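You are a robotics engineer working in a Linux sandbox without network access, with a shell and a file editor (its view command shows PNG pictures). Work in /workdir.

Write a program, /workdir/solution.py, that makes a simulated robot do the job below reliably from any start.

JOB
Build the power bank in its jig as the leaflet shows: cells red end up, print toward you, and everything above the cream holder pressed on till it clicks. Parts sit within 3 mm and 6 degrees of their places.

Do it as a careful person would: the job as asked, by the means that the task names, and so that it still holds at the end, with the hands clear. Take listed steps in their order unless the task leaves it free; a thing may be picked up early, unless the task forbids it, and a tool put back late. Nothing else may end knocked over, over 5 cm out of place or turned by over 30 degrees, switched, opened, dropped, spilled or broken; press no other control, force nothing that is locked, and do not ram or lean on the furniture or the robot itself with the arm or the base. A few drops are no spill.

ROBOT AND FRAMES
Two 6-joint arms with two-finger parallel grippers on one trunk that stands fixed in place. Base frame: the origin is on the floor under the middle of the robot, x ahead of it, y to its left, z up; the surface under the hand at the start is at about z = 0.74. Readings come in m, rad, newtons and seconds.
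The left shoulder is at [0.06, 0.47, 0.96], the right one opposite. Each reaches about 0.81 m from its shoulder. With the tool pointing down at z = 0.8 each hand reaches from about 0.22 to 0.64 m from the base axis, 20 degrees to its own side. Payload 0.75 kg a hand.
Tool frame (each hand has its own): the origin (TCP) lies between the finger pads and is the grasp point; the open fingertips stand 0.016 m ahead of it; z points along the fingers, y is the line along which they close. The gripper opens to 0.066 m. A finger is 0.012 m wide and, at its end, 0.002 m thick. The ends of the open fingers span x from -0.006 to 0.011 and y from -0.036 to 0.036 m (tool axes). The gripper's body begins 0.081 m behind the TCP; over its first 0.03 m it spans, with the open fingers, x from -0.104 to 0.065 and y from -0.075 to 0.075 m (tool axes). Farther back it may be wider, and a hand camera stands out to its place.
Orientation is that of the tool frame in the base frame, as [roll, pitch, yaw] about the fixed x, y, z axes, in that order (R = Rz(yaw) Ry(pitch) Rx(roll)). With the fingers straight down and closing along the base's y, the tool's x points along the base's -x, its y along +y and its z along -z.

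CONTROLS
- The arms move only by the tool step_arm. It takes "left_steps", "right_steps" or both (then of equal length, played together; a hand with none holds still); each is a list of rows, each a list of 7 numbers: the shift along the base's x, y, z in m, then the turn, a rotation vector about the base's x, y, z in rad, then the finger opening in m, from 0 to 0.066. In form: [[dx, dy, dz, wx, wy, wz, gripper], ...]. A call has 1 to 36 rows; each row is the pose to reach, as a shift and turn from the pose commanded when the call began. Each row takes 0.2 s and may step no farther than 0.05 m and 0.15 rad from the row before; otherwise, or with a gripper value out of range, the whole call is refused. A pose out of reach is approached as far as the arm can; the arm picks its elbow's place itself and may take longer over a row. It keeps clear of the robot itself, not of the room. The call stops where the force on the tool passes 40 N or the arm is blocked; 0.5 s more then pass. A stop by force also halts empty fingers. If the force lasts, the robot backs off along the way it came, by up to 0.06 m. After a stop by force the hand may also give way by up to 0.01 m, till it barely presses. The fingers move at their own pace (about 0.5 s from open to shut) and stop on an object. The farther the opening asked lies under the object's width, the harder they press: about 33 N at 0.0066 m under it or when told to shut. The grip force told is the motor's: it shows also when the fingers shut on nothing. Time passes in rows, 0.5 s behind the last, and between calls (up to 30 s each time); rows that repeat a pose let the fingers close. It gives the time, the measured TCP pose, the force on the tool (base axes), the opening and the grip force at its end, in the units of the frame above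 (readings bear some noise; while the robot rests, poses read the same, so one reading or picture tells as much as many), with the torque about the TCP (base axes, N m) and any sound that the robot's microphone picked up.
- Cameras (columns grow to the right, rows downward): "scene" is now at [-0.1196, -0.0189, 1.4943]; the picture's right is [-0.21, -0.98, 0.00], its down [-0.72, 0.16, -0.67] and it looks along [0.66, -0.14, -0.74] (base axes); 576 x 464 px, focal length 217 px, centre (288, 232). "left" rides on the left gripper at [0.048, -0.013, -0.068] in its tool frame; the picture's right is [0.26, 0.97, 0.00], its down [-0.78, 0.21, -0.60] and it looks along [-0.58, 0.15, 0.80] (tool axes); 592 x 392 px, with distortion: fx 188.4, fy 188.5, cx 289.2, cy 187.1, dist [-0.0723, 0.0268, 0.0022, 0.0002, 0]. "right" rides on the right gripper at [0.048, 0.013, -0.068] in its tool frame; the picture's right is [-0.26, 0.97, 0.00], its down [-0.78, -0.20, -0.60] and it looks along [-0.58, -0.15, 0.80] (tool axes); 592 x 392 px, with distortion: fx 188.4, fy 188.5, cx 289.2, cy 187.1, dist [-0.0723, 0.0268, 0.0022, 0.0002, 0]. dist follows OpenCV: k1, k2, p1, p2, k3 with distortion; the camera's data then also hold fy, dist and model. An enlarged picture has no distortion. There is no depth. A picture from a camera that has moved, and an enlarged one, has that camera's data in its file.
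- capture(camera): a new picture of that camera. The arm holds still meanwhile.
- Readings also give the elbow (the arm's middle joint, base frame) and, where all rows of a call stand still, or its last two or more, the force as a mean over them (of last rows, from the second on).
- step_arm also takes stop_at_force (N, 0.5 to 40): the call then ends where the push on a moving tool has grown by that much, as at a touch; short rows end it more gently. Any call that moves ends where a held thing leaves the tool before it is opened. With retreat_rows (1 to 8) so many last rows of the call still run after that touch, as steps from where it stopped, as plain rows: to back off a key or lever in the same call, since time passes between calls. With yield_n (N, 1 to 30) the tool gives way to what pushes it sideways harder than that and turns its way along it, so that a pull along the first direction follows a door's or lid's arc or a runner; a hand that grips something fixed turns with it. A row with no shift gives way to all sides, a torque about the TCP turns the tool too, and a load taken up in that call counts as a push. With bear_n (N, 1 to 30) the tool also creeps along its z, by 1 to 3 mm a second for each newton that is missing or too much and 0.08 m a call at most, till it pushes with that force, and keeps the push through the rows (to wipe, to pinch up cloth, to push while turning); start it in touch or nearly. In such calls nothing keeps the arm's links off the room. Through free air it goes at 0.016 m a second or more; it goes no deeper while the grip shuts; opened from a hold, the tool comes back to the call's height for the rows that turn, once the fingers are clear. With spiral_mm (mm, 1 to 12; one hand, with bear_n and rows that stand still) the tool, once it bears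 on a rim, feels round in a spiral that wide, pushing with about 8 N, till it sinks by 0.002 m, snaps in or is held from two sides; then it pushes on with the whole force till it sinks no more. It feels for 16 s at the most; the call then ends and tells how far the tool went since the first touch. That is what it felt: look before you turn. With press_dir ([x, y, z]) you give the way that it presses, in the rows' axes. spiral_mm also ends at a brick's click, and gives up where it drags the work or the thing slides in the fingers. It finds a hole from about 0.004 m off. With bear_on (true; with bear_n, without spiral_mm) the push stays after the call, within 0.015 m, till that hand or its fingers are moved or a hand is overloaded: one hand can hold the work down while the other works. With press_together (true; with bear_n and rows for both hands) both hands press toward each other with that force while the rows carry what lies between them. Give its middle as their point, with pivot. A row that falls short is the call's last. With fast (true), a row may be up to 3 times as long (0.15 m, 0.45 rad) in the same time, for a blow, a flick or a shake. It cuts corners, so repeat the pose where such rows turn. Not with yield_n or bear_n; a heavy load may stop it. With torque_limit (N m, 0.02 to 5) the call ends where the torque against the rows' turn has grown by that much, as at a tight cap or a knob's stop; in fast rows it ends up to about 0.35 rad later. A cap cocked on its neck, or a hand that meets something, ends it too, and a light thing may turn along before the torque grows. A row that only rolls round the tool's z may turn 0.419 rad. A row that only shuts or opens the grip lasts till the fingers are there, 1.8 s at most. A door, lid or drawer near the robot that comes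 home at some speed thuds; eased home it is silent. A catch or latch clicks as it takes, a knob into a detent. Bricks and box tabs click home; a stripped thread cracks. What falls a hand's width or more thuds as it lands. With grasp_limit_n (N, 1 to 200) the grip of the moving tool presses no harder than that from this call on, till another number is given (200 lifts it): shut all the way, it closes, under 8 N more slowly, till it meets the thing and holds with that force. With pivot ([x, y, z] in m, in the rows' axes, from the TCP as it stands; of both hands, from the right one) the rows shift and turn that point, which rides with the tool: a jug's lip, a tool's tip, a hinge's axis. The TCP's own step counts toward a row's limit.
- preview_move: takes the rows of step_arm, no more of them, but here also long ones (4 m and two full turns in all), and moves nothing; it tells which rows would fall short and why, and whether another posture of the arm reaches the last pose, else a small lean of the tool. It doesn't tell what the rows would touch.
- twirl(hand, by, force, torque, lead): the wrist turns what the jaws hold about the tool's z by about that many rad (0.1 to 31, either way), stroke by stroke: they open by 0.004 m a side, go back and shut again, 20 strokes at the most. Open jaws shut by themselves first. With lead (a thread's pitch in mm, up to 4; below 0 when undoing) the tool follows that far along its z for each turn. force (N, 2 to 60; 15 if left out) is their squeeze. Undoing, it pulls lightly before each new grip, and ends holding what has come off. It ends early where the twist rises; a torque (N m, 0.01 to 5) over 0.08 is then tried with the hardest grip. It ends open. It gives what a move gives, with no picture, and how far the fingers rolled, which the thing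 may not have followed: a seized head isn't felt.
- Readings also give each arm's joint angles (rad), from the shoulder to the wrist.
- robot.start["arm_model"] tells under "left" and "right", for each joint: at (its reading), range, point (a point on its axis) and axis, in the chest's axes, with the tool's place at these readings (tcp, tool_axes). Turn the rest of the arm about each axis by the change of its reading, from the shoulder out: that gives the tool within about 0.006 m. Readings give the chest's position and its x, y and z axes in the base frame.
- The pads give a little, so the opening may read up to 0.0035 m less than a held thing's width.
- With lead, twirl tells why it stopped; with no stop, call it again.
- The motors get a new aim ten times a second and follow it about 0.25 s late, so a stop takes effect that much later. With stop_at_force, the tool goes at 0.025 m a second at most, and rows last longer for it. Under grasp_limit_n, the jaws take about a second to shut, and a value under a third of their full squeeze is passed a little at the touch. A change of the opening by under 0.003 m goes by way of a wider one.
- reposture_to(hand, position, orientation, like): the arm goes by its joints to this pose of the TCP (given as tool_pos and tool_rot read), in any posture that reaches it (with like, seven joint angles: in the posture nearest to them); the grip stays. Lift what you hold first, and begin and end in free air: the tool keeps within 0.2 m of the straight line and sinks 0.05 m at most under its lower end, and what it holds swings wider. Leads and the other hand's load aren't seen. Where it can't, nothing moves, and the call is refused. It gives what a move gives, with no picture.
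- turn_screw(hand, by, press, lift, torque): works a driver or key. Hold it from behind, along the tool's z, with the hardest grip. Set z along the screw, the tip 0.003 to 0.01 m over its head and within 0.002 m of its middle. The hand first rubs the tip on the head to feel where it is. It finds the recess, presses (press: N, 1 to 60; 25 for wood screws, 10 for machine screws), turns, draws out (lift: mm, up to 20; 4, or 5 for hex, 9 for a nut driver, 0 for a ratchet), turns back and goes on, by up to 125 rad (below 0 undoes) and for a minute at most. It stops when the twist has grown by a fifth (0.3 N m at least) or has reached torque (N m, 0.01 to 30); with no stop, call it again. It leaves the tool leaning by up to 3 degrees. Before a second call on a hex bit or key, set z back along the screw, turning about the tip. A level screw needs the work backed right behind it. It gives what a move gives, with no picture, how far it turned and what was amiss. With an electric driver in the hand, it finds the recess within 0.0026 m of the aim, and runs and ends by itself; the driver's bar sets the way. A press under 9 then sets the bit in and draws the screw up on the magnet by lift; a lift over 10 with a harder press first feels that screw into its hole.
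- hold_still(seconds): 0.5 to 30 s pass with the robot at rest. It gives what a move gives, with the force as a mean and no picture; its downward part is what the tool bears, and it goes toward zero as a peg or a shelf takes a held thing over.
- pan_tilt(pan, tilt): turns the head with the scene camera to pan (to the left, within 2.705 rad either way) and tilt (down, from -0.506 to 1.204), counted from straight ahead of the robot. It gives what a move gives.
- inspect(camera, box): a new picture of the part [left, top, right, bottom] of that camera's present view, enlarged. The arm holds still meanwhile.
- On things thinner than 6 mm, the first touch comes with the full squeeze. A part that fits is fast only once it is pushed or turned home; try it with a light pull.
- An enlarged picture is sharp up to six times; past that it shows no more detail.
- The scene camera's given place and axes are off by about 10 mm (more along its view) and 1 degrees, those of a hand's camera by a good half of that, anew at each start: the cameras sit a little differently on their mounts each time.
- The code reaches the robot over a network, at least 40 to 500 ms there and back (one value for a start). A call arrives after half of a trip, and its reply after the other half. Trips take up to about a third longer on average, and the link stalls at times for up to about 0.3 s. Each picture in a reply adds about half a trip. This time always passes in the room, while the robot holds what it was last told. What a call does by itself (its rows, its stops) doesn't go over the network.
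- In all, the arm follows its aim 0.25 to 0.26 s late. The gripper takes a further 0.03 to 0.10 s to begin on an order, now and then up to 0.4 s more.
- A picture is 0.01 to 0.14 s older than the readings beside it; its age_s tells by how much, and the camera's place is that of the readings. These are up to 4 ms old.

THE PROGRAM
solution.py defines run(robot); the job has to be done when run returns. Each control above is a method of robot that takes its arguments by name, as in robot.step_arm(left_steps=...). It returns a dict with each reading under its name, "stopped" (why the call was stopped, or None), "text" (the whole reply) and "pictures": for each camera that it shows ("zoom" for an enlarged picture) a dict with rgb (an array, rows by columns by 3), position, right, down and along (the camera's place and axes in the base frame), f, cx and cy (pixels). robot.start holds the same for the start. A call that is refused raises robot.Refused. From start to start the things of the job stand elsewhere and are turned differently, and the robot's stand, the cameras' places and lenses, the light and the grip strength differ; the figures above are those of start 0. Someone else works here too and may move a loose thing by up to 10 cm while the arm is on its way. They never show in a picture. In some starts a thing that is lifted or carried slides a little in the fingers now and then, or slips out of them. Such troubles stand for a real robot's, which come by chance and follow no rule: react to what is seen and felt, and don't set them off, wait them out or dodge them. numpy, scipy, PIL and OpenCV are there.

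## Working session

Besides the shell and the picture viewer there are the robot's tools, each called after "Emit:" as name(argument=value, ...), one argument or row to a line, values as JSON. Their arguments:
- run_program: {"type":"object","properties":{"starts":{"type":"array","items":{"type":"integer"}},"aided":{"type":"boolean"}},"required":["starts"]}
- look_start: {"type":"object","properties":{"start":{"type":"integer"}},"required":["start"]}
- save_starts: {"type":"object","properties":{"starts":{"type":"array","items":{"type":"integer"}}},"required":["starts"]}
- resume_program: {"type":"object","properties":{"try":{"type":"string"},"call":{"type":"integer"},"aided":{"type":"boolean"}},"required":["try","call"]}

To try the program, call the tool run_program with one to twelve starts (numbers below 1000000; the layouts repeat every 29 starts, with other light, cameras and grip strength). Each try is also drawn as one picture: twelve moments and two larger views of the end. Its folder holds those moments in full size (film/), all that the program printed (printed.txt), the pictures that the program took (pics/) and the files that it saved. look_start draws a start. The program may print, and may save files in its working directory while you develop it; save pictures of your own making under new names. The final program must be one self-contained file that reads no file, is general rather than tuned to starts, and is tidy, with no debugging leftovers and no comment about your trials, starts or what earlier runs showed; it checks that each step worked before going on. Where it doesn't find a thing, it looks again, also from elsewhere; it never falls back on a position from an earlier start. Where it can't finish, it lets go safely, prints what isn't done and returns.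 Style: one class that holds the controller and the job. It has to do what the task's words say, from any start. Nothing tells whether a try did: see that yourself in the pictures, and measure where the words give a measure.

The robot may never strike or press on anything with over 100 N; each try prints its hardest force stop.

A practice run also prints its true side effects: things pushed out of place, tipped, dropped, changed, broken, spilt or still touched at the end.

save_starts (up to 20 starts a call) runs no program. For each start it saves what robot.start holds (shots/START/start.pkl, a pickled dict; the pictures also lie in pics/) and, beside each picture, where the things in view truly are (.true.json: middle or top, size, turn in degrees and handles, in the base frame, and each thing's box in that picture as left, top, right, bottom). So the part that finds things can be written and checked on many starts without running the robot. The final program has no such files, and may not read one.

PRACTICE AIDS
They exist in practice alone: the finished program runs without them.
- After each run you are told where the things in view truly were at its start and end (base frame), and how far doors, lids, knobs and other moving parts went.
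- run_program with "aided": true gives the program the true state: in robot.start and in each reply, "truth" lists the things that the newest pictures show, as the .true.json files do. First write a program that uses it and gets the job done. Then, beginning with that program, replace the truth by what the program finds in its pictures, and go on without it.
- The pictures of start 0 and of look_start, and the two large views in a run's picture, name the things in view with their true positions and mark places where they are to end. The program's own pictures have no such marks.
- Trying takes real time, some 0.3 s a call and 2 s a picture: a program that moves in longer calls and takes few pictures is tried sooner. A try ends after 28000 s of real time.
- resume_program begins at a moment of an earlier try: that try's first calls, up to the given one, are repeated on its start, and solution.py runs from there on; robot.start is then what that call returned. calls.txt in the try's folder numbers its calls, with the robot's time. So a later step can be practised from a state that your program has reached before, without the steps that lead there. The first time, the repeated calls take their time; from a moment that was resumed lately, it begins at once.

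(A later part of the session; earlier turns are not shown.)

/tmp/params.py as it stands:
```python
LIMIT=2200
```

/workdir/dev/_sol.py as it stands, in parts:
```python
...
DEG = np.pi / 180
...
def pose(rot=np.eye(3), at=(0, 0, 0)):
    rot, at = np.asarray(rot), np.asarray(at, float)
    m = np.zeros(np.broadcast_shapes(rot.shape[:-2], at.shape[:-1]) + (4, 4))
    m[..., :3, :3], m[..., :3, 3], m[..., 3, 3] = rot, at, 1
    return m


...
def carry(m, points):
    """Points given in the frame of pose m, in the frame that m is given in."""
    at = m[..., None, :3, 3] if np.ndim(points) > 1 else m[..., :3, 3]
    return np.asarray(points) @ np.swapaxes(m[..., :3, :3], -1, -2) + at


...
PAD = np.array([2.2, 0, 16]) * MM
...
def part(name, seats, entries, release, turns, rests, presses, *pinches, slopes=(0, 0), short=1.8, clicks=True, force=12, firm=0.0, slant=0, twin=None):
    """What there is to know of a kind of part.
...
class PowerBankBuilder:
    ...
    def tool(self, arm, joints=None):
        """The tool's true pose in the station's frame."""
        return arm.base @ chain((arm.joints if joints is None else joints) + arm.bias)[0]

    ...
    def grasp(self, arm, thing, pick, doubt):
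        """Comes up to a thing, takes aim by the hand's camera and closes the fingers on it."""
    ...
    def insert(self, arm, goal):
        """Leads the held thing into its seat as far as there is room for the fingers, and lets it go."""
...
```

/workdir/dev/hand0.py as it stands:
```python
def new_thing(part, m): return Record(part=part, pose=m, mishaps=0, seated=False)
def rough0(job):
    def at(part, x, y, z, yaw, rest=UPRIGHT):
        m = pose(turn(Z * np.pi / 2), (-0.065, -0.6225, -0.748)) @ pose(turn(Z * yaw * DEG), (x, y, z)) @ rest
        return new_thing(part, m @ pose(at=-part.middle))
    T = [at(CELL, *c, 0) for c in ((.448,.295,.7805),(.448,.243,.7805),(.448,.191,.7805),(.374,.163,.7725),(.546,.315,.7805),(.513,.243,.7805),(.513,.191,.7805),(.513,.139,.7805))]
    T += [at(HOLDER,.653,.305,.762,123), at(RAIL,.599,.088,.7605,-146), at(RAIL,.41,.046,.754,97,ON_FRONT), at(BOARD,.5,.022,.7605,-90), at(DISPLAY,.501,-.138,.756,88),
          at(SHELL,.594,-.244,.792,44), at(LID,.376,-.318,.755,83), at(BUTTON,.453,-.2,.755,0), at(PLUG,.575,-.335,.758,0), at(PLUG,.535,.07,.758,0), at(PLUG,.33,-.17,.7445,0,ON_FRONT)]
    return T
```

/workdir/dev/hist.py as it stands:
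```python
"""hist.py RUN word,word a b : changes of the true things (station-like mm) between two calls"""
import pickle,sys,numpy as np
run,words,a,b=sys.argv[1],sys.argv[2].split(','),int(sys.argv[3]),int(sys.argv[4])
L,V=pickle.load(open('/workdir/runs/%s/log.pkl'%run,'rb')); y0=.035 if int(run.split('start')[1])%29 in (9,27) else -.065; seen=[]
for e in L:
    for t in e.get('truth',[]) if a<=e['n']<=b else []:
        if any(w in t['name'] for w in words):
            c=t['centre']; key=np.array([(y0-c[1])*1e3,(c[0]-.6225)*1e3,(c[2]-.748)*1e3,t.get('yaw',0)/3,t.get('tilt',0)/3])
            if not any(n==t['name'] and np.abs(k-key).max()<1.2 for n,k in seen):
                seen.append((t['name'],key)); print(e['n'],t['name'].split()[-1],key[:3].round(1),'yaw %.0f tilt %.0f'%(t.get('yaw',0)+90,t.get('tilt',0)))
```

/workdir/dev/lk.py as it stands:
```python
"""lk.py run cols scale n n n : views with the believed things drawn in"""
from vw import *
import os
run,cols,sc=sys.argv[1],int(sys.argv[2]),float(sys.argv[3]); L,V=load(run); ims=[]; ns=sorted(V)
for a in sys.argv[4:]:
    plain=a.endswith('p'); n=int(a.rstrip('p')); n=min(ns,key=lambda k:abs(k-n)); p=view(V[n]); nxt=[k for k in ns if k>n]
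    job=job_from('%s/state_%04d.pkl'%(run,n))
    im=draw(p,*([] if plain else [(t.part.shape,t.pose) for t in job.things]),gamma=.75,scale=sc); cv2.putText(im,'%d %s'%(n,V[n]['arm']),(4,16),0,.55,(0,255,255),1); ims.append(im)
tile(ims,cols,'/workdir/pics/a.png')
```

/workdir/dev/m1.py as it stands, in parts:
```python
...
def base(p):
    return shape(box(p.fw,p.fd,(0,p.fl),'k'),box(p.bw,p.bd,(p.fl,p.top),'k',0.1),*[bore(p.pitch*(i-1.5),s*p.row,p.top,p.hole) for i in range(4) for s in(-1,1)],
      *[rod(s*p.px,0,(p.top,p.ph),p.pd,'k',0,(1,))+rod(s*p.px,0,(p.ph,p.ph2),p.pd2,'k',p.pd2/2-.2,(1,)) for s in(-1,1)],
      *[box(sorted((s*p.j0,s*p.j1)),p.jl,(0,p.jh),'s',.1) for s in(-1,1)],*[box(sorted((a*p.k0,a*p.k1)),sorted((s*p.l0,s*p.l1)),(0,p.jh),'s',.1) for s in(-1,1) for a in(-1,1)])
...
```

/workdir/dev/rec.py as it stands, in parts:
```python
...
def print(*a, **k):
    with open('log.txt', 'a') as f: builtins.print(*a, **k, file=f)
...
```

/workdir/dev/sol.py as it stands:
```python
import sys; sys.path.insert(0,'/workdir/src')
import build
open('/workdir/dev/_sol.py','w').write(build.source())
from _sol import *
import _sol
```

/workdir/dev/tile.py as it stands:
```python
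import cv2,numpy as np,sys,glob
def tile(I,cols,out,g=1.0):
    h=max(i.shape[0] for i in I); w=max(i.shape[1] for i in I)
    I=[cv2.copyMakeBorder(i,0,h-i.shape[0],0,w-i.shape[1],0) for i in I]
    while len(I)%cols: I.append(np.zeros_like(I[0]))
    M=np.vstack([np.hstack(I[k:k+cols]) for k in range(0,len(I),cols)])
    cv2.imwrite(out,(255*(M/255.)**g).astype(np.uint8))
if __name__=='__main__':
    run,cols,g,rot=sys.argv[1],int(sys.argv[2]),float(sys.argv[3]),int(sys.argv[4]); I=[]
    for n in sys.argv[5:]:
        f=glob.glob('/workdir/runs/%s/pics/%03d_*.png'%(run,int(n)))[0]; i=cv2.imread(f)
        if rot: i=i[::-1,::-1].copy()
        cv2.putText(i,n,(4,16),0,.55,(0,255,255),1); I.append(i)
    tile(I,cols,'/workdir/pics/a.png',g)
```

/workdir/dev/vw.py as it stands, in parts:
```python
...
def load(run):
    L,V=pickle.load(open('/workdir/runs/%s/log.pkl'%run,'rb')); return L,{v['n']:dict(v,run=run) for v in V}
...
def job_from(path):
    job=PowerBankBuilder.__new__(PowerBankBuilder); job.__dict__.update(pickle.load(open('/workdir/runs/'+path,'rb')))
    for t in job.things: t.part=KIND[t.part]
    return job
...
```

View /workdir/pics/a.png

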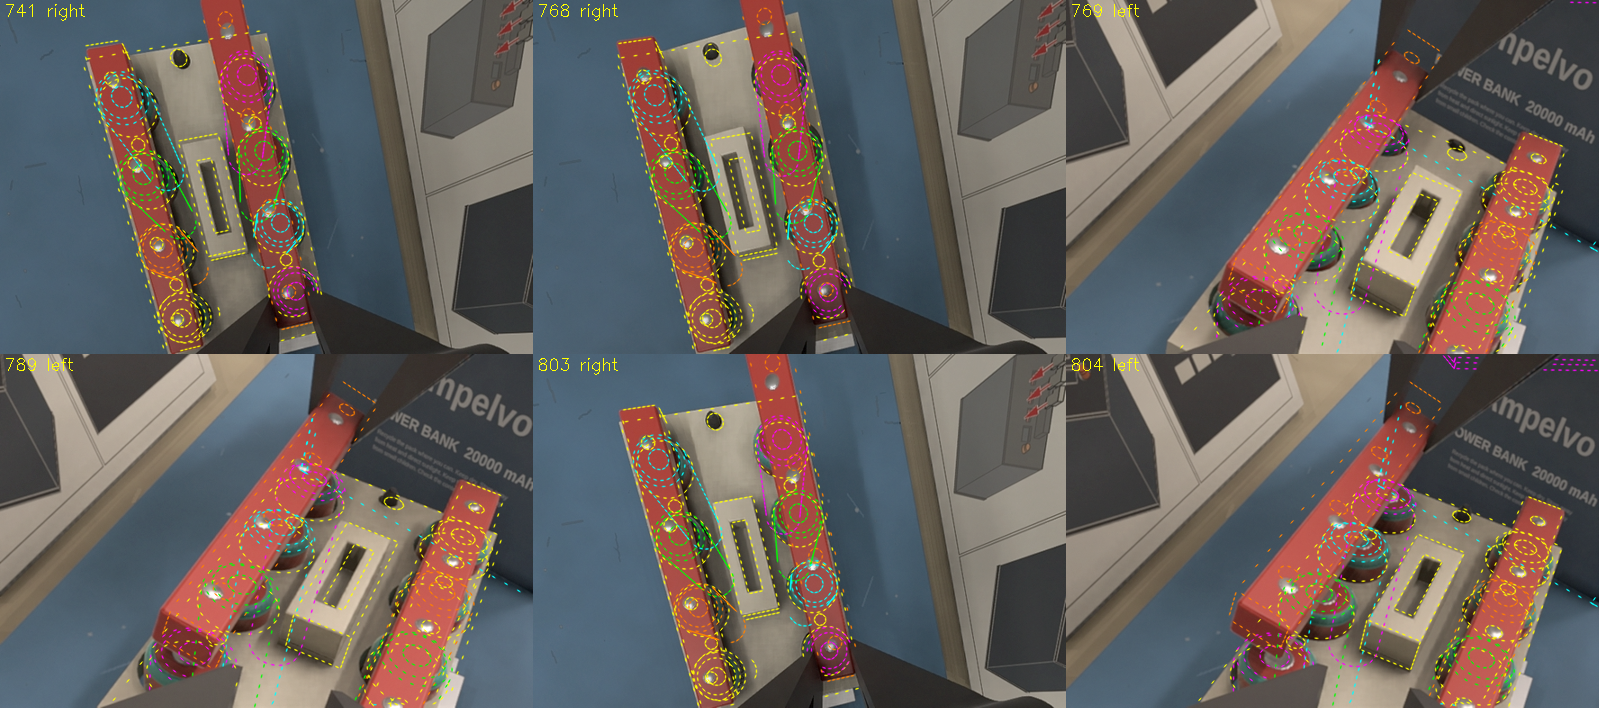

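```bash
cd /workdir/dev; sed -n '335,405p' ../runs/041_start82/log.txt | grep -v vote | cut -c1-150 | tail -42; ./py hist.py 041_start82 holder 560 1700 | head -40;  ./py lk.py 041_start82 2 1.3 698p 769p 804p 826p
```

```text
   628 stack right 0.68/315 [-0.  -0.2 -0.2] [-0.  1.  2.] sd [0.1 0.2 0.2] [3. 2. 3.]
   628   thing 0.86/328 [ 0.9  2.8 -0.6] [ 3.  4. -0.] sd [0.2 0.3 0.2] [4. 3. 5.]
   629 stack left 0.66/140 [-1.3  1.4  0.6] [-1. -0.  1.] sd [0.4 0.2 0.4] [3. 4. 2.]
   629   thing 0.88/223 [ 0.   0.7 -0.4] [-1.  0.  1.] sd [0.1 0.2 0.2] [3. 2. 2.]
   peck 634 [ 0.2 -0.2] 1.4 [-1.1 -0.7 16.9] [ 3.1  0.5 15.2] [11.  5.  8.] [-10.2, -8.8, 7.0]
   peck 637 [0.  0.5] 0.7 [-0.1  0.3 19.4] [ 2.7 -0.  15.2] [12.  3.  3.] [-10.1, -9.9, 6.7]
   peck 640 [0.  1.2] 0.5 [-0.5  1.  17.1] [ 1.9  0.5 12.4] [13.  2.  1.] [-6.7, -5.5, 5.3]
   642 stack right 0.65/356 [-0.3  0.3 -0.1] [ 0.  2. -0.] sd [0.1 0.2 0.2] [3. 2. 3.]
   642   thing 0.86/332 [ 0.5  2.1 -0.4] [ 3.  4. -1.] sd [0.2 0.3 0.2] [4. 3. 5.]
   643 stack left 0.69/133 [-0.1 -0.1  0. ] [-1. -1. -1.] sd [0.4 0.2 0.5] [3. 4. 2.]
   643   thing 0.88/211 [ 0.   0.4 -0.3] [-3.  1.  3.] sd [0.2 0.2 0.2] [3. 2. 2.]
   peck 645 [-1.2  0.2] 0.3 [-1.8  0.3 18. ] [-2.   1.8  6.7] [ 1. -0.  1.] [-8.3, -9.5, 2.6]
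   648 stack right 0.71/498 [-0.2 -0.1  0.1] [ 0. -2.  1.] sd [0.1 0.3 0.2] [3. 2. 3.]
   648   thing 0.91/297 [ 0.3  0.1 -2.7] [-4. -5. -7.] sd [0.1 0.3 0.2] [4. 3. 4.]
   seated 0.91 [ 0.3  0.1  0.3 -3.9 -5.4 -6.6]
== rail [  0. -22.  57.] call 648 real 1054 owed 0 try 0
   examined rail 1.65 [ 0.8 -0.5  0.8  2.6 -3.4  0.7] tilt 1
  chart [4.1 7.1]
  start 8.4 left [ 1.414  0.    16.086] 0.012
   659 far 0.85/99 [-0.3  0.2  2. ] [-2.  0.  3.] sd [0.7 0.4 0.4] [13. 10.  2.]
   661 near 0.82/100 [-0.2  0.2 -0.2] [ 1.  2. -0.] sd [0.5 0.3 0.2] [10.  7.  2.]
   662 at  [-0.6 -0.6  0.5] [-2.  4. -3.] 
   opening 10.8 for 12.0
   665 in hand 0.81/96 [-0.6  0.7 -0.3] [6. 4. 1.] sd [0.5 0.4 0.2] [14.  9.  2.]
  move left pass 8.3
REFUSED reposture_to it found no way there; nothing moved
   670 in hand 0.77/96 [-0.4 -0.6  0.5] [ 8. -5. -3.] sd [0.4 0.3 0.3] [18.  3.  5.]
   673 far 0.88/84 [-2.2 -3.2 -1. ] [0. 8. 1.] sd [0.5 0.5 0.7] [21.  5.  6.]
   675 near 0.93/77 [ 0.1  0.1 -0.1] [-3. -3.  1.] sd [0.4 0.4 0.5] [17.  4.  5.]
   680 at  [-0.6 -0.   0.5] [5. 3. 1.] 
   opening 11.2 for 12.0
   684 in hand 0.95/74 [ 0.3  1.8 -0. ] [-46.   1.  13.] sd [0.4 0.6 0.5] [28.  5.  8.]
  move right seat 5.8
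   lowest 0.000375 [0.4 0.8 1.1 1.1 1.4 1.5 1.5 1.8 2.2]
   690 stack right 0.73/527 [ 1.  -0.  -0.5] [-0.  2.  1.] sd [0.3 0.3 0.4] [4. 4. 2.]
   690   thing 0.90/75 [ 0.7 -0.5 -2.1] [  0. -13.  -5.] sd [0.3 0.3 0.5] [14.  6.  3.]
  SOUND 695 heard snap
   peck 695 [0. 0.] 1.0 [-1.6 -0.1  8.3] [ 1.2 -0.3  4.9] [ 3. 13. -2.] [8.2, 2.8, 9.6]
   698 stack right 0.67/583 [-0.5  0.3 -0.1] [-1.  2. -3.] sd [0.3 0.3 0.4] [4. 4. 2.]
   698   thing 0.89/82 [ 0.2 -0.1  0.7] [  4. -10.   0.] sd [0.4 0.4 0.9] [18.  8.  3.]
   seated 0.89 [ 0.2 -0.1  0.7  4.  -9.8  0. ]
== rail [ 0. 22. 57.] call 698 real 1205 owed 0 try 0
560 holder [-354.    21.5   15. ] yaw -73 tilt 6
587 holder [-354.    22.5   58. ] yaw -74 tilt 5
589 holder [-248.   -37.5   95. ] yaw -30 tilt 16
590 holder [-161.  -120.5  133. ] yaw 19 tilt 27
591 holder [ -68.  -332.5   12. ] yaw 120 tilt 1
592 holder [ -66.  -330.5    4. ] yaw 120 tilt 0
593 holder [ -63.  -329.5    1. ] yaw 120 tilt 0
605 holder [ -62.  -331.5    1. ] yaw 121 tilt 0
606 holder [ -62.  -330.5   41. ] yaw 120 tilt 0
608 holder [-131.  -187.5   81. ] yaw 88 tilt 17
609 holder [-117.   -60.5  121. ] yaw 54 tilt 22
610 holder [-55.    8.5 131. ] yaw 23 tilt 18
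611 holder [-2.   1.5 95. ] yaw 0 tilt 1
612 holder [-3.   1.5 89. ] yaw 0 tilt 0
614 holder [-1.   3.5 80. ] yaw 1 tilt 0
615 holder [-3.   4.5 84. ] yaw 0 tilt 1
617 holder [-3.   7.5 79. ] yaw 0 tilt 1
618 holder [-2.   6.5 83. ] yaw 0 tilt 0
620 holder [ 1.   4.5 82. ] yaw 0 tilt 1
621 holder [-1.   6.5 79. ] yaw 1 tilt 1
622 holder [ 0.   5.5 85. ] yaw 0 tilt 0
625 holder [ 1.   6.5 81. ] yaw 0 tilt 0
632 holder [ 3.   2.5 78. ] yaw 0 tilt 0
638 holder [ 0.   4.5 78. ] yaw 0 tilt 0
640 holder [-1.   5.5 76. ] yaw 0 tilt 1
644 holder [ 1.   2.5 82. ] yaw 0 tilt 1
645 holder [ 0.   1.5 70. ] yaw 0 tilt 1
646 holder [ 0.   1.5 64. ] yaw 0 tilt 0
694 holder [ 0.   0.5 65. ] yaw 0 tilt 7
745 holder [-1.   2.5 65. ] yaw 0 tilt 8
765 holder [-1.   0.5 67. ] yaw 0 tilt 9
872 holder [-2.   2.5 65. ] yaw 0 tilt 3
1190 holder [-2.   1.5 71. ] yaw 0 tilt 10
1303 holder [-1.   0.5 66. ] yaw 0 tilt 2
1538 holder [-1.   2.5 65. ] yaw 0 tilt 12
```

View /workdir/pics/a.png

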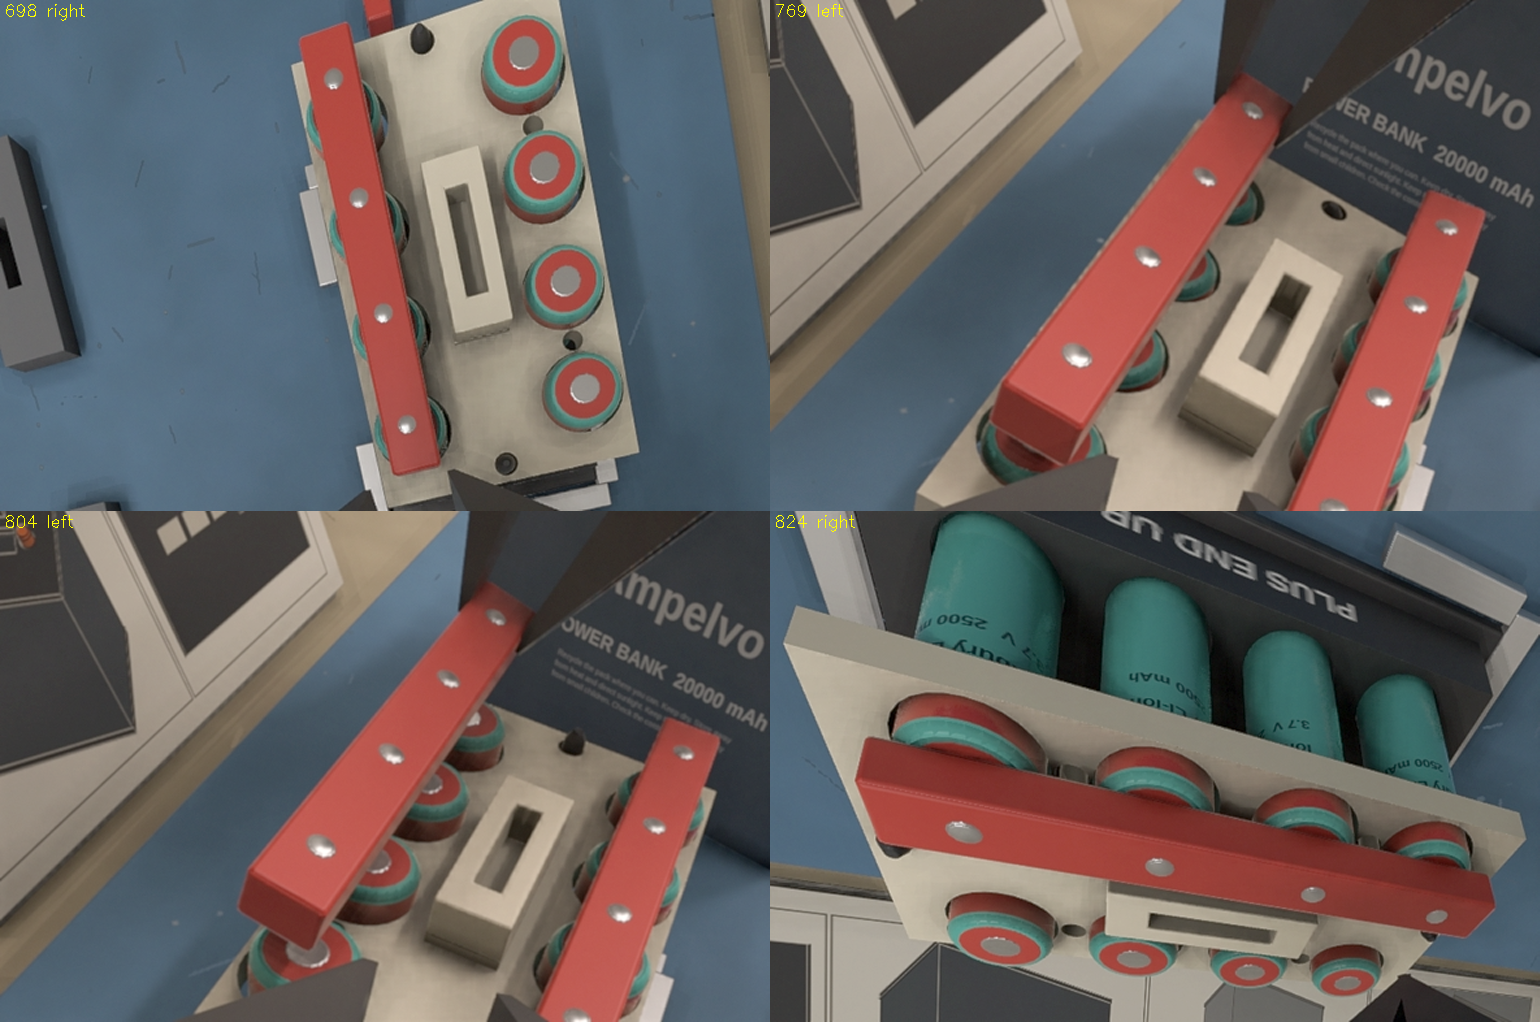

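```bash
cd /workdir/dev; cat hist.py; cat x11.py; grep -n "def trace" -A14 *.py | head -40; sed -n 1,80p devlib.py 2>/dev/null; cat go.sh
```

```text
"""hist.py RUN word,word a b : changes of the true things (station-like mm) between two calls"""
import pickle,sys,numpy as np
run,words,a,b=sys.argv[1],sys.argv[2].split(','),int(sys.argv[3]),int(sys.argv[4])
L,V=pickle.load(open('/workdir/runs/%s/log.pkl'%run,'rb')); y0=.035 if int(run.split('start')[1])%29 in (9,27) else -.065; seen=[]
for e in L:
    for t in e.get('truth',[]) if a<=e['n']<=b else []:
        if any(w in t['name'] for w in words):
            c=t['centre']; key=np.array([(y0-c[1])*1e3,(c[0]-.6225)*1e3,(c[2]-.748)*1e3,t.get('yaw',0)/3,t.get('tilt',0)/3])
            if not any(n==t['name'] and np.abs(k-key).max()<1.2 for n,k in seen):
                seen.append((t['name'],key)); print(e['n'],t['name'].split()[-1],key[:3].round(1),'yaw %.0f tilt %.0f'%(t.get('yaw',0)+90,t.get('tilt',0)))
START = int(os.getcwd().split('start')[-1]) if 'start' in os.getcwd() else -1
class Full(Dev):
    report = []
    def find_station(self):
        return super().find_station() and (START != 58 or self.robot.n > 5)
    def try_step(self):
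        part, seat = self.to_do()[0]; n = self.robot.n
        if n > LIMIT: raise Snag('call limit')
        print('==', part.name, (seat[:3, 3] * 1e3).round(), 'call', n, 'real %.0f' % (time.time() - self.robot.t0), 'owed', self.owed, 'try', self.mishaps)
        ok = super().try_step()
        self.report.append('%s%s:%d' % (part.name[:2], '' if ok else '!', self.robot.n - n))
        return ok
def exp(job):
    try: job.build()
    finally: tell(' '.join(job.report), 'owed', job.owed, 'left', len(job.to_do()))
    job.look(None, box_corners((0, 0, .05), (.08, .05, .06)))
def run(robot): develop(robot, exp, Full)
ideal.py:28:    def trace(self,*a): pass
ideal.py-29-    def moved(self,arm,j):
ideal.py-30-        self.robot.n+=1; arm.joints=arm.aim=np.array(j)
ideal.py-31-        if arm.held:
ideal.py-32-            arm.held.pose=self.tool(arm)@inverse(arm.grasp)
ideal.py-33-        return {'stopped':None,arm.name+'_force':0}
ideal.py-34-    def play(self,arm,aims,width=None):
ideal.py-35-        if width is not None: arm.width=width; arm.opening=max(width,self.pending if width==0 else 0)
ideal.py-36-        return self.moved(arm,aims[-1])
ideal.py-37-    def swing(self,arm,joints,splits=2): self.moved(arm,joints)
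ideal.py-38-    def look(self,arm,points=None):
ideal.py-39-        self.robot.n+=1; return Record(hands=[],pose=EYE,blockers=None)
ideal.py-40-    def face(self,*a): pass
ideal.py-41-    def survey(self,part):
ideal.py-42-        for a in self.arms: self.park(a)
--
rec.py:43:    def trace(self, tag, found, before, frame=None, at=None):
rec.py-44-        after = frame if found is None else found.pose
rec.py-45-        step = offset(before, after)
rec.py-46-        if at is not None:
rec.py-47-            step[:3] = carry(after, at) - at
rec.py-48-        if found is None:
rec.py-49-            step[:3] = carry(after, PAD) - carry(before, PAD)
rec.py-50-        elif frame is not None:
rec.py-51-            step = (step.reshape(2, 3) @ frame[:3, :3]).ravel()
rec.py-52-        print("   %d %s" % (self.robot.n, tag), "" if found is None else "%.2f/%d" % (found.match, found.seen), (step[:3] * 1e3).round(1), (step[3:] * 1e3).round(),
rec.py-53-              "" if found is None else "sd %s %s" % ((np.sqrt(np.diag(found.cover))[:3] * 1e3).round(1), (np.sqrt(np.diag(found.cover))[3:] * 1e3).round()))
rec.py-54-    def look(self, arm, points=None):
rec.py-55-        pic = super().look(arm, points); save_view(self, pic, arm); checkpoint(self, 'quiet'); return pic
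rec.py-56-def develop(robot, f, cls=None):
rec.py-57-    R = Recorder(robot); job = (cls or Dev)(R)
#!/bin/bash
# go.sh exp.py 'python lines'
cd /workdir/src; echo "$2" > /tmp/params.py; python3 build.py ../dev/rec.py ../dev/hand0.py ../dev/$1 /tmp/params.py; cd ..; python3 -c "import solution"; date
```

```bash
cd /workdir/dev; cat > bt.py <<'E'
"""bt.py RUN word a b : believed (held or last) pose at each view, against the truth"""
from vw import *
import sys
run,word,a,b=sys.argv[1],sys.argv[2],int(sys.argv[3]),int(sys.argv[4])
L,V=load(run); y0=.035 if int(run.split('start')[1])%29 in (9,27) else -.065
for e in L:
    if a<=e['n']<=b:
        out=[]
        for t in e.get('truth',[]):
            if any(w in t['name'] for w in word.split(',')):
                c=t['centre']; out.append('%s %s y%.0f t%.0f'%(t['name'].split()[-1][:3],np.array([(y0-c[1])*1e3,(c[0]-.6225)*1e3,(c[2]-.748)*1e3]).round(1),t.get('yaw',0)+90,t.get('tilt',0)))
        bel=''
        if e['n'] in V:
            job=job_from('%s/state_%04d.pkl'%(run,e['n']))
            for arm in job.arms:
                if arm.held: bel='  BELIEF %s %s'%((carry(arm.held.pose,arm.held.part.middle)*1e3).round(1),(Rotation.from_matrix(arm.held.pose[:3,:3]).as_euler('xyz')/DEG).round(1))
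        print(e['n'],e.get('name',e.get('control','')),' | '.join(out),bel)
E
./py bt.py 041_start82 rail,holder 739 810 | cut -c1-220
```

```text
739  hol [-1.   1.5 64. ] y0 t0 | rai [-2.  20.5 99. ] y0 t12 | rai [ -1.  -20.5  68. ] y0 t0 
740  hol [-1.   1.5 64. ] y0 t0 | rai [-1.  18.5 79. ] y0 t12 | rai [ -1.  -20.5  68. ] y0 t0 
741  hol [-1.   1.5 64. ] y0 t0 | rai [-2.  19.5 79. ] y0 t12 | rai [ -1.  -20.5  68. ] y0 t0   BELIEF [-0.1 17.8 82.3] [11.7 -0.3  0.2]
742  hol [-1.   1.5 64. ] y0 t0 | rai [-2.  18.5 74. ] y0 t12 | rai [ -1.  -20.5  68. ] y0 t0 
743  hol [ 0.   1.5 65. ] y0 t7 | rai [-1.  19.5 72. ] y0 t12 | rai [ -1.  -20.5  68. ] y0 t0 
744  hol [ 0.   1.5 65. ] y0 t2 | rai [ 0.  20.5 72. ] y0 t12 | rai [ -1.  -20.5  68. ] y0 t0 
745  hol [-1.   2.5 65. ] y0 t8 | rai [-1.  23.5 69. ] y0 t13 | rai [ -1.  -20.5  68. ] y0 t0 
746  hol [-1.   1.5 64. ] y0 t0 | rai [ 0.  22.5 73. ] y0 t12 | rai [ -1.  -20.5  68. ] y0 t0 
747  hol [-1.   1.5 64. ] y0 t0 | rai [ 0.  22.5 73. ] y0 t12 | rai [ -1.  -20.5  68. ] y0 t0   BELIEF [ 0.8 21.1 77.9] [12.2 -0.1 -0.1]
748  hol [-1.   0.5 65. ] y0 t0 | rai [ 0.  20.5 72. ] y-1 t12 | rai [ -1.  -22.5  68. ] y0 t1 
749  hol [ 0.   0.5 64. ] y0 t0 | rai [ 0.  22.5 74. ] y0 t12 | rai [ -1.  -20.5  68. ] y0 t0 
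750  hol [ 0.   0.5 64. ] y0 t0 | rai [-1.  22.5 75. ] y0 t13 | rai [ -1.  -20.5  68. ] y0 t0 
751  hol [ 0.   0.5 64. ] y0 t0 | rai [ 0.  20.5 71. ] y0 t12 | rai [ -1.  -20.5  68. ] y0 t0 
752  hol [-1.   2.5 65. ] y0 t7 | rai [-2.  23.5 70. ] y0 t13 | rai [ -1.  -20.5  68. ] y0 t0 
753  hol [-1.   1.5 64. ] y0 t0 | rai [-1.  24.5 79. ] y0 t12 | rai [ -1.  -20.5  68. ] y0 t0 
754  hol [-1.   1.5 64. ] y0 t0 | rai [ 0.  21.5 73. ] y0 t12 | rai [ -1.  -20.5  68. ] y0 t0 
755  hol [-1.   1.5 64. ] y0 t0 | rai [ 0.  20.5 73. ] y0 t12 | rai [ -1.  -20.5  68. ] y0 t0 
756  hol [-1.   1.5 65. ] y0 t1 | rai [ 0.  21.5 72. ] y0 t12 | rai [ -1.  -20.5  68. ] y0 t0 
757  hol [-1.   0.5 64. ] y0 t0 | rai [ 0.  21.5 75. ] y0 t12 | rai [ -1.  -20.5  68. ] y0 t0 
758  hol [-1.   0.5 64. ] y0 t0 | rai [ 0.  21.5 69. ] y-1 t12 | rai [ -1.  -20.5  68. ] y0 t0 
759  hol [-1.   1.5 64. ] y0 t0 | rai [ 0.  22.5 73. ] y-1 t13 | rai [ -1.  -20.5  68. ] y0 t0 
760  hol [-1.   1.5 64. ] y0 t0 | rai [-1.  22.5 75. ] y-1 t13 | rai [ -1.  -20.5  68. ] y0 t0 
761  hol [ 0.   0.5 65. ] y0 t1 | rai [ 0.  21.5 71. ] y-1 t12 | rai [ -1.  -20.5  68. ] y0 t0 
762  hol [ 0.   0.5 64. ] y0 t0 | rai [ 0.  21.5 73. ] y-1 t12 | rai [ -1.  -20.5  68. ] y0 t0 
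763  hol [ 0.   0.5 64. ] y0 t0 | rai [-1.  23.5 75. ] y0 t13 | rai [ -1.  -20.5  68. ] y0 t0 
764  hol [-1.   2.5 65. ] y0 t0 | rai [-1.  22.5 70. ] y0 t13 | rai [ -1.  -20.5  68. ] y0 t0 
765  hol [-1.   0.5 67. ] y0 t9 | rai [-2.  21.5 76. ] y0 t12 | rai [ -1.  -20.5  68. ] y0 t0 
766  hol [-2.   0.5 67. ] y0 t9 | rai [-2.  21.5 76. ] y0 t12 | rai [ -1.  -20.5  68. ] y0 t0 
767  hol [-2.   0.5 67. ] y0 t9 | rai [-2.  21.5 76. ] y0 t12 | rai [ -1.  -20.5  68. ] y0 t0 
768  hol [-2.   0.5 67. ] y0 t9 | rai [-2.  21.5 76. ] y0 t12 | rai [ -1.  -20.5  68. ] y0 t0   BELIEF [-0.6 19.9 81.9] [11.9 -0.2  0.5]
769  hol [-2.   0.5 67. ] y0 t9 | rai [-2.  21.5 76. ] y0 t12 | rai [ -1.  -20.5  68. ] y0 t0   BELIEF [-0.  20.  79.4] [12.  -1.4  0.3]
770  hol [-1.   1.5 65. ] y0 t3 | rai [-1.  20.5 72. ] y0 t12 | rai [ -1.  -20.5  68. ] y0 t0 
771  hol [-1.   0.5 64. ] y0 t0 | rai [ 0.  20.5 73. ] y0 t12 | rai [ -1.  -20.5  68. ] y0 t0 
772  hol [-1.   0.5 64. ] y0 t0 | rai [-1.  21.5 73. ] y0 t12 | rai [ -1.  -20.5  68. ] y0 t0 
773  hol [-1.   1.5 65. ] y0 t4 | rai [ 0.  20.5 72. ] y0 t12 | rai [ -1.  -20.5  68. ] y0 t0 
774  hol [-1.   2.5 65. ] y0 t3 | rai [-1.  22.5 69. ] y0 t13 | rai [ -1.  -20.5  68. ] y0 t0 
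775  hol [-1.   1.5 64. ] y0 t0 | rai [-1.  22.5 75. ] y0 t12 | rai [ -1.  -20.5  68. ] y0 t0 
776  hol [-1.   1.5 64. ] y0 t0 | rai [ 0.  21.5 71. ] y0 t12 | rai [ -1.  -20.5  68. ] y0 t0 
777  hol [-1.   0.5 64. ] y0 t0 | rai [ 0.  20.5 71. ] y0 t12 | rai [ -1.  -20.5  68. ] y0 t0 
778  hol [ 0.   0.5 64. ] y0 t0 | rai [-1.  20.5 72. ] y0 t12 | rai [ -1.  -20.5  68. ] y0 t0 
779  hol [ 0.   0.5 65. ] y0 t2 | rai [-1.  20.5 72. ] y0 t12 | rai [ -1.  -20.5  68. ] y0 t0 
780  hol [-1.   2.5 64. ] y0 t0 | rai [-2.  22.5 69. ] y0 t12 | rai [ -1.  -20.5  68. ] y0 t0 
781  hol [ 0.   1.5 65. ] y0 t2 | rai [-1.  21.5 72. ] y0 t12 | rai [ -1.  -20.5  68. ] y0 t0 
782  hol [ 0.   1.5 64. ] y0 t0 | rai [ 0.  20.5 72. ] y0 t12 | rai [ -1.  -20.5  68. ] y0 t0 
783  hol [ 0.   1.5 64. ] y0 t0 | rai [ 0.  20.5 73. ] y0 t12 | rai [ -1.  -20.5  68. ] y0 t0 
784  hol [ 0.   0.5 64. ] y0 t0 | rai [-1.  21.5 74. ] y0 t12 | rai [ -1.  -20.5  68. ] y0 t0 
785  hol [ 0.   0.5 64. ] y0 t0 | rai [ 0.  19.5 72. ] y0 t12 | rai [ -1.  -21.5  68. ] y0 t0 
786  hol [-1.   2.5 65. ] y0 t1 | rai [-2.  22.5 69. ] y0 t12 | rai [ -1.  -20.5  68. ] y0 t0 
787  hol [ 0.   1.5 64. ] y0 t0 | rai [-1.  22.5 76. ] y0 t12 | rai [ -1.  -20.5  68. ] y0 t0 
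788  hol [ 0.   1.5 64. ] y0 t0 | rai [-1.  21.5 76. ] y0 t12 | rai [ -1.  -20.5  68. ] y0 t0   BELIEF [ 0.7 21.  81.6] [12.1 -0.1  0.3]
789  hol [ 0.   1.5 64. ] y0 t0 | rai [-1.  21.5 77. ] y1 t12 | rai [ -1.  -20.5  68. ] y0 t0   BELIEF [ 0.1 19.9 78.6] [12.1 -1.1  0.3]
790  hol [ 0.   1.5 65. ] y0 t8 | rai [ 1.  21.5 72. ] y0 t12 | rai [ -1.  -20.5  68. ] y0 t0 
791  hol [ 0.   1.5 64. ] y0 t0 | rai [ 0.  21.5 73. ] y0 t12 | rai [ -1.  -20.5  68. ] y0 t0 
792  hol [-1.   2.5 65. ] y0 t1 | rai [-1.  23.5 69. ] y0 t12 | rai [ -1.  -20.5  68. ] y0 t0 
793  hol [-1.   1.5 64. ] y0 t0 | rai [-2.  21.5 76. ] y1 t12 | rai [ -1.  -20.5  68. ] y0 t0 
794  hol [-1.   1.5 64. ] y0 t0 | rai [-1.  20.5 73. ] y0 t11 | rai [ -1.  -20.5  68. ] y0 t0 
795  hol [-1.   2.5 64. ] y0 t0 | rai [-2.  22.5 69. ] y0 t12 | rai [ -1.  -20.5  68. ] y0 t0 
796  hol [-2.   0.5 68. ] y0 t10 | rai [-2.  21.5 77. ] y0 t12 | rai [ -1.  -20.5  68. ] y0 t0 
797  hol [-1.   1.5 65. ] y0 t8 | rai [-1.  19.5 72. ] y0 t11 | rai [ -1.  -20.5  68. ] y0 t0 
798  hol [-1.   1.5 64. ] y0 t0 | rai [-1.  21.5 75. ] y0 t12 | rai [ -1.  -20.5  68. ] y0 t0 
799  hol [-1.   1.5 64. ] y0 t0 | rai [ 0.  19.5 82. ] y1 t12 | rai [ -1.  -20.5  68. ] y0 t0 
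800  hol [-1.   2.5 65. ] y0 t9 | rai [ 0.  19.5 71. ] y0 t11 | rai [ -1.  -20.5  68. ] y0 t0 
801  hol [-1.   2.5 65. ] y0 t0 | rai [-2.  22.5 69. ] y0 t13 | rai [ -1.  -20.5  68. ] y0 t0 
802  hol [-1.   1.5 64. ] y0 t0 | rai [-3.  24.5 82. ] y0 t12 | rai [ -1.  -20.5  68. ] y0 t0 
803  hol [-1.   1.5 64. ] y0 t0 | rai [-2.  24.5 81. ] y0 t12 | rai [ -1.  -20.5  68. ] y0 t0   BELIEF [-2.  22.5 86.9] [12.6  0.3  0.2]
804  hol [-1.   1.5 64. ] y0 t0 | rai [-2.  23.5 81. ] y0 t12 | rai [ -1.  -20.5  68. ] y0 t0   BELIEF [-0.7 22.4 84. ] [12.5 -0.9 -0. ]
805  hol [-1.   1.5 65. ] y0 t8 | rai [ 2.  18.5 71. ] y0 t12 | rai [ -1.  -20.5  68. ] y0 t0 
806  hol [-1.   1.5 64. ] y0 t0 | rai [ 0.  20.5 74. ] y0 t13 | rai [ -1.  -20.5  68. ] y0 t0 
807  hol [-1.   0.5 64. ] y0 t0 | rai [-2.  19.5 73. ] y0 t13 | rai [ -1.  -20.5  68. ] y0 t0 
808  hol [-1.   2.5 65. ] y0 t11 | rai [-2.  23.5 69. ] y-1 t13 | rai [ -1.  -19.5  67. ] y0 t3 
809  hol [-1.   1.5 64. ] y0 t0 | rai [-3.  21.5 78. ] y0 t13 | rai [ -1.  -20.5  67. ] y0 t0 
810  hol [-1.   1.5 64. ] y0 t0 | rai [-3.  21.5 79. ] y0 t13 | rai [ -1.  -20.5  67. ] y0 t0 
```

```bash
cd /workdir/dev; cat > /tmp/t.py <<'E'
import sys; sys.path.insert(0,'/workdir/dev')
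from vw import *
run='041_start82'; L,V=load(run)
for n in sorted(V):
    if 730<n<810:
        job=job_from('%s/state_%04d.pkl'%(run,n)); arm=job.arms[0]
        if arm.held: print(n,V[n]['arm'],(carry(arm.grasp,PAD)*1e3).round(1),(arm.grasp[:3,2]).round(2),(arm.grasp[:3,0]).round(2),'tool',(carry(job.tool(arm),PAD)*1e3).round(1),'base',(arm.base[:3,3]*1e3).round(1), arm.joints.round(3))
E
./py /tmp/t.py; sed -n '/^def track/,/^def /p;/^def locate/,/^def /p' ../src/c_vision.py
```

```text
735 right [43.8  0.2 15.8] [-0.49  0.09 -0.87] [-0.87 -0.01  0.5 ] tool [ -62.8 -255.2   73.1] base [ 405.8 -569.3  212.9] [ 0.63  0.94  1.29  1.27  1.28 -0.14]
741 right [43.8 -0.4 13.8] [-0.48  0.05 -0.88] [-0.88 -0.01  0.48] tool [43.9 16.9 81.9] base [ 405.8 -569.3  212.9] [0.45 1.14 0.49 0.38 1.12 1.84]
747 right [43.5 -0.7 12. ] [-0.49  0.04 -0.87] [-0.87 -0.01  0.49] tool [44.4 19.7 75.7] base [ 406.  -569.1  214.9] [0.44 1.15 0.5  0.4  1.1  1.82]
768 right [43.4 -0.9 10.9] [-0.5   0.04 -0.87] [-0.87 -0.01  0.5 ] tool [42.8 19.3 78.7] base [ 403.3 -570.8  214.7] [0.44 1.19 0.42 0.41 1.15 1.82]
769 left [43.3 -1.1  9.4] [-0.51  0.03 -0.86] [-0.86 -0.01  0.51] tool [43.4 19.4 78.9] base [ 405.7 -569.6  214.6] [0.44 1.19 0.42 0.41 1.15 1.82]
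788 right [43.4 -0.8 11.1] [-0.49  0.03 -0.87] [-0.87 -0.02  0.49] tool [44.2 20.  78.7] base [ 405.7 -569.6  214.6] [0.44 1.19 0.41 0.4  1.16 1.82]
789 left [43.4 -1.  10. ] [-0.5   0.03 -0.86] [-0.86 -0.01  0.5 ] tool [43.5 19.3 78.5] base [ 404.4 -570.4  215.6] [0.44 1.19 0.41 0.4  1.16 1.82]
803 right [43.8 -0.6 12.7] [-0.48  0.04 -0.88] [-0.88 -0.02  0.48] tool [42.3 21.  83.6] base [ 404.4 -570.4  215.6] [0.44 1.2  0.38 0.38 1.17 1.84]
804 left [43.5 -1.  10.2] [-0.49  0.03 -0.87] [-0.87 -0.01  0.49] tool [42.8 21.6 84. ] base [ 404.  -570.2  217.2] [0.44 1.2  0.38 0.38 1.17 1.84]
def locate(body, start, pic, cover, tries=1500):
    """Searches about the start for the shape in the picture and fits it there."""
    slack = 5 * min(np.linalg.norm(carry(start, body.middle) - pic.pose[:3, 3]), 0.3) / pic.f
    guesses = search(body, start, pic, cover + illusion(body, start, pic), tries)
    return max((fit(body, m, pic, cover, slack, start) for m in guesses), key=lambda found: found.match)


def track(body, start, pic, cover, *doubts):
def track(body, start, pic, cover, *doubts):
    """Like locate, but while the shape is not plainly there, it looks farther afield by these shifts and turns."""
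    best = locate(body, start, pic, cover)
    for doubt in doubts:
        if best.match < 0.62:
            found = locate(body, start, pic, cover + about(spread(*doubt), start, carry(start, body.middle)), 8000)
            if found.match > max(best.match + 0.1, 0.55) and found.seen > 0.6 * best.seen:
                best = found
    return best
```

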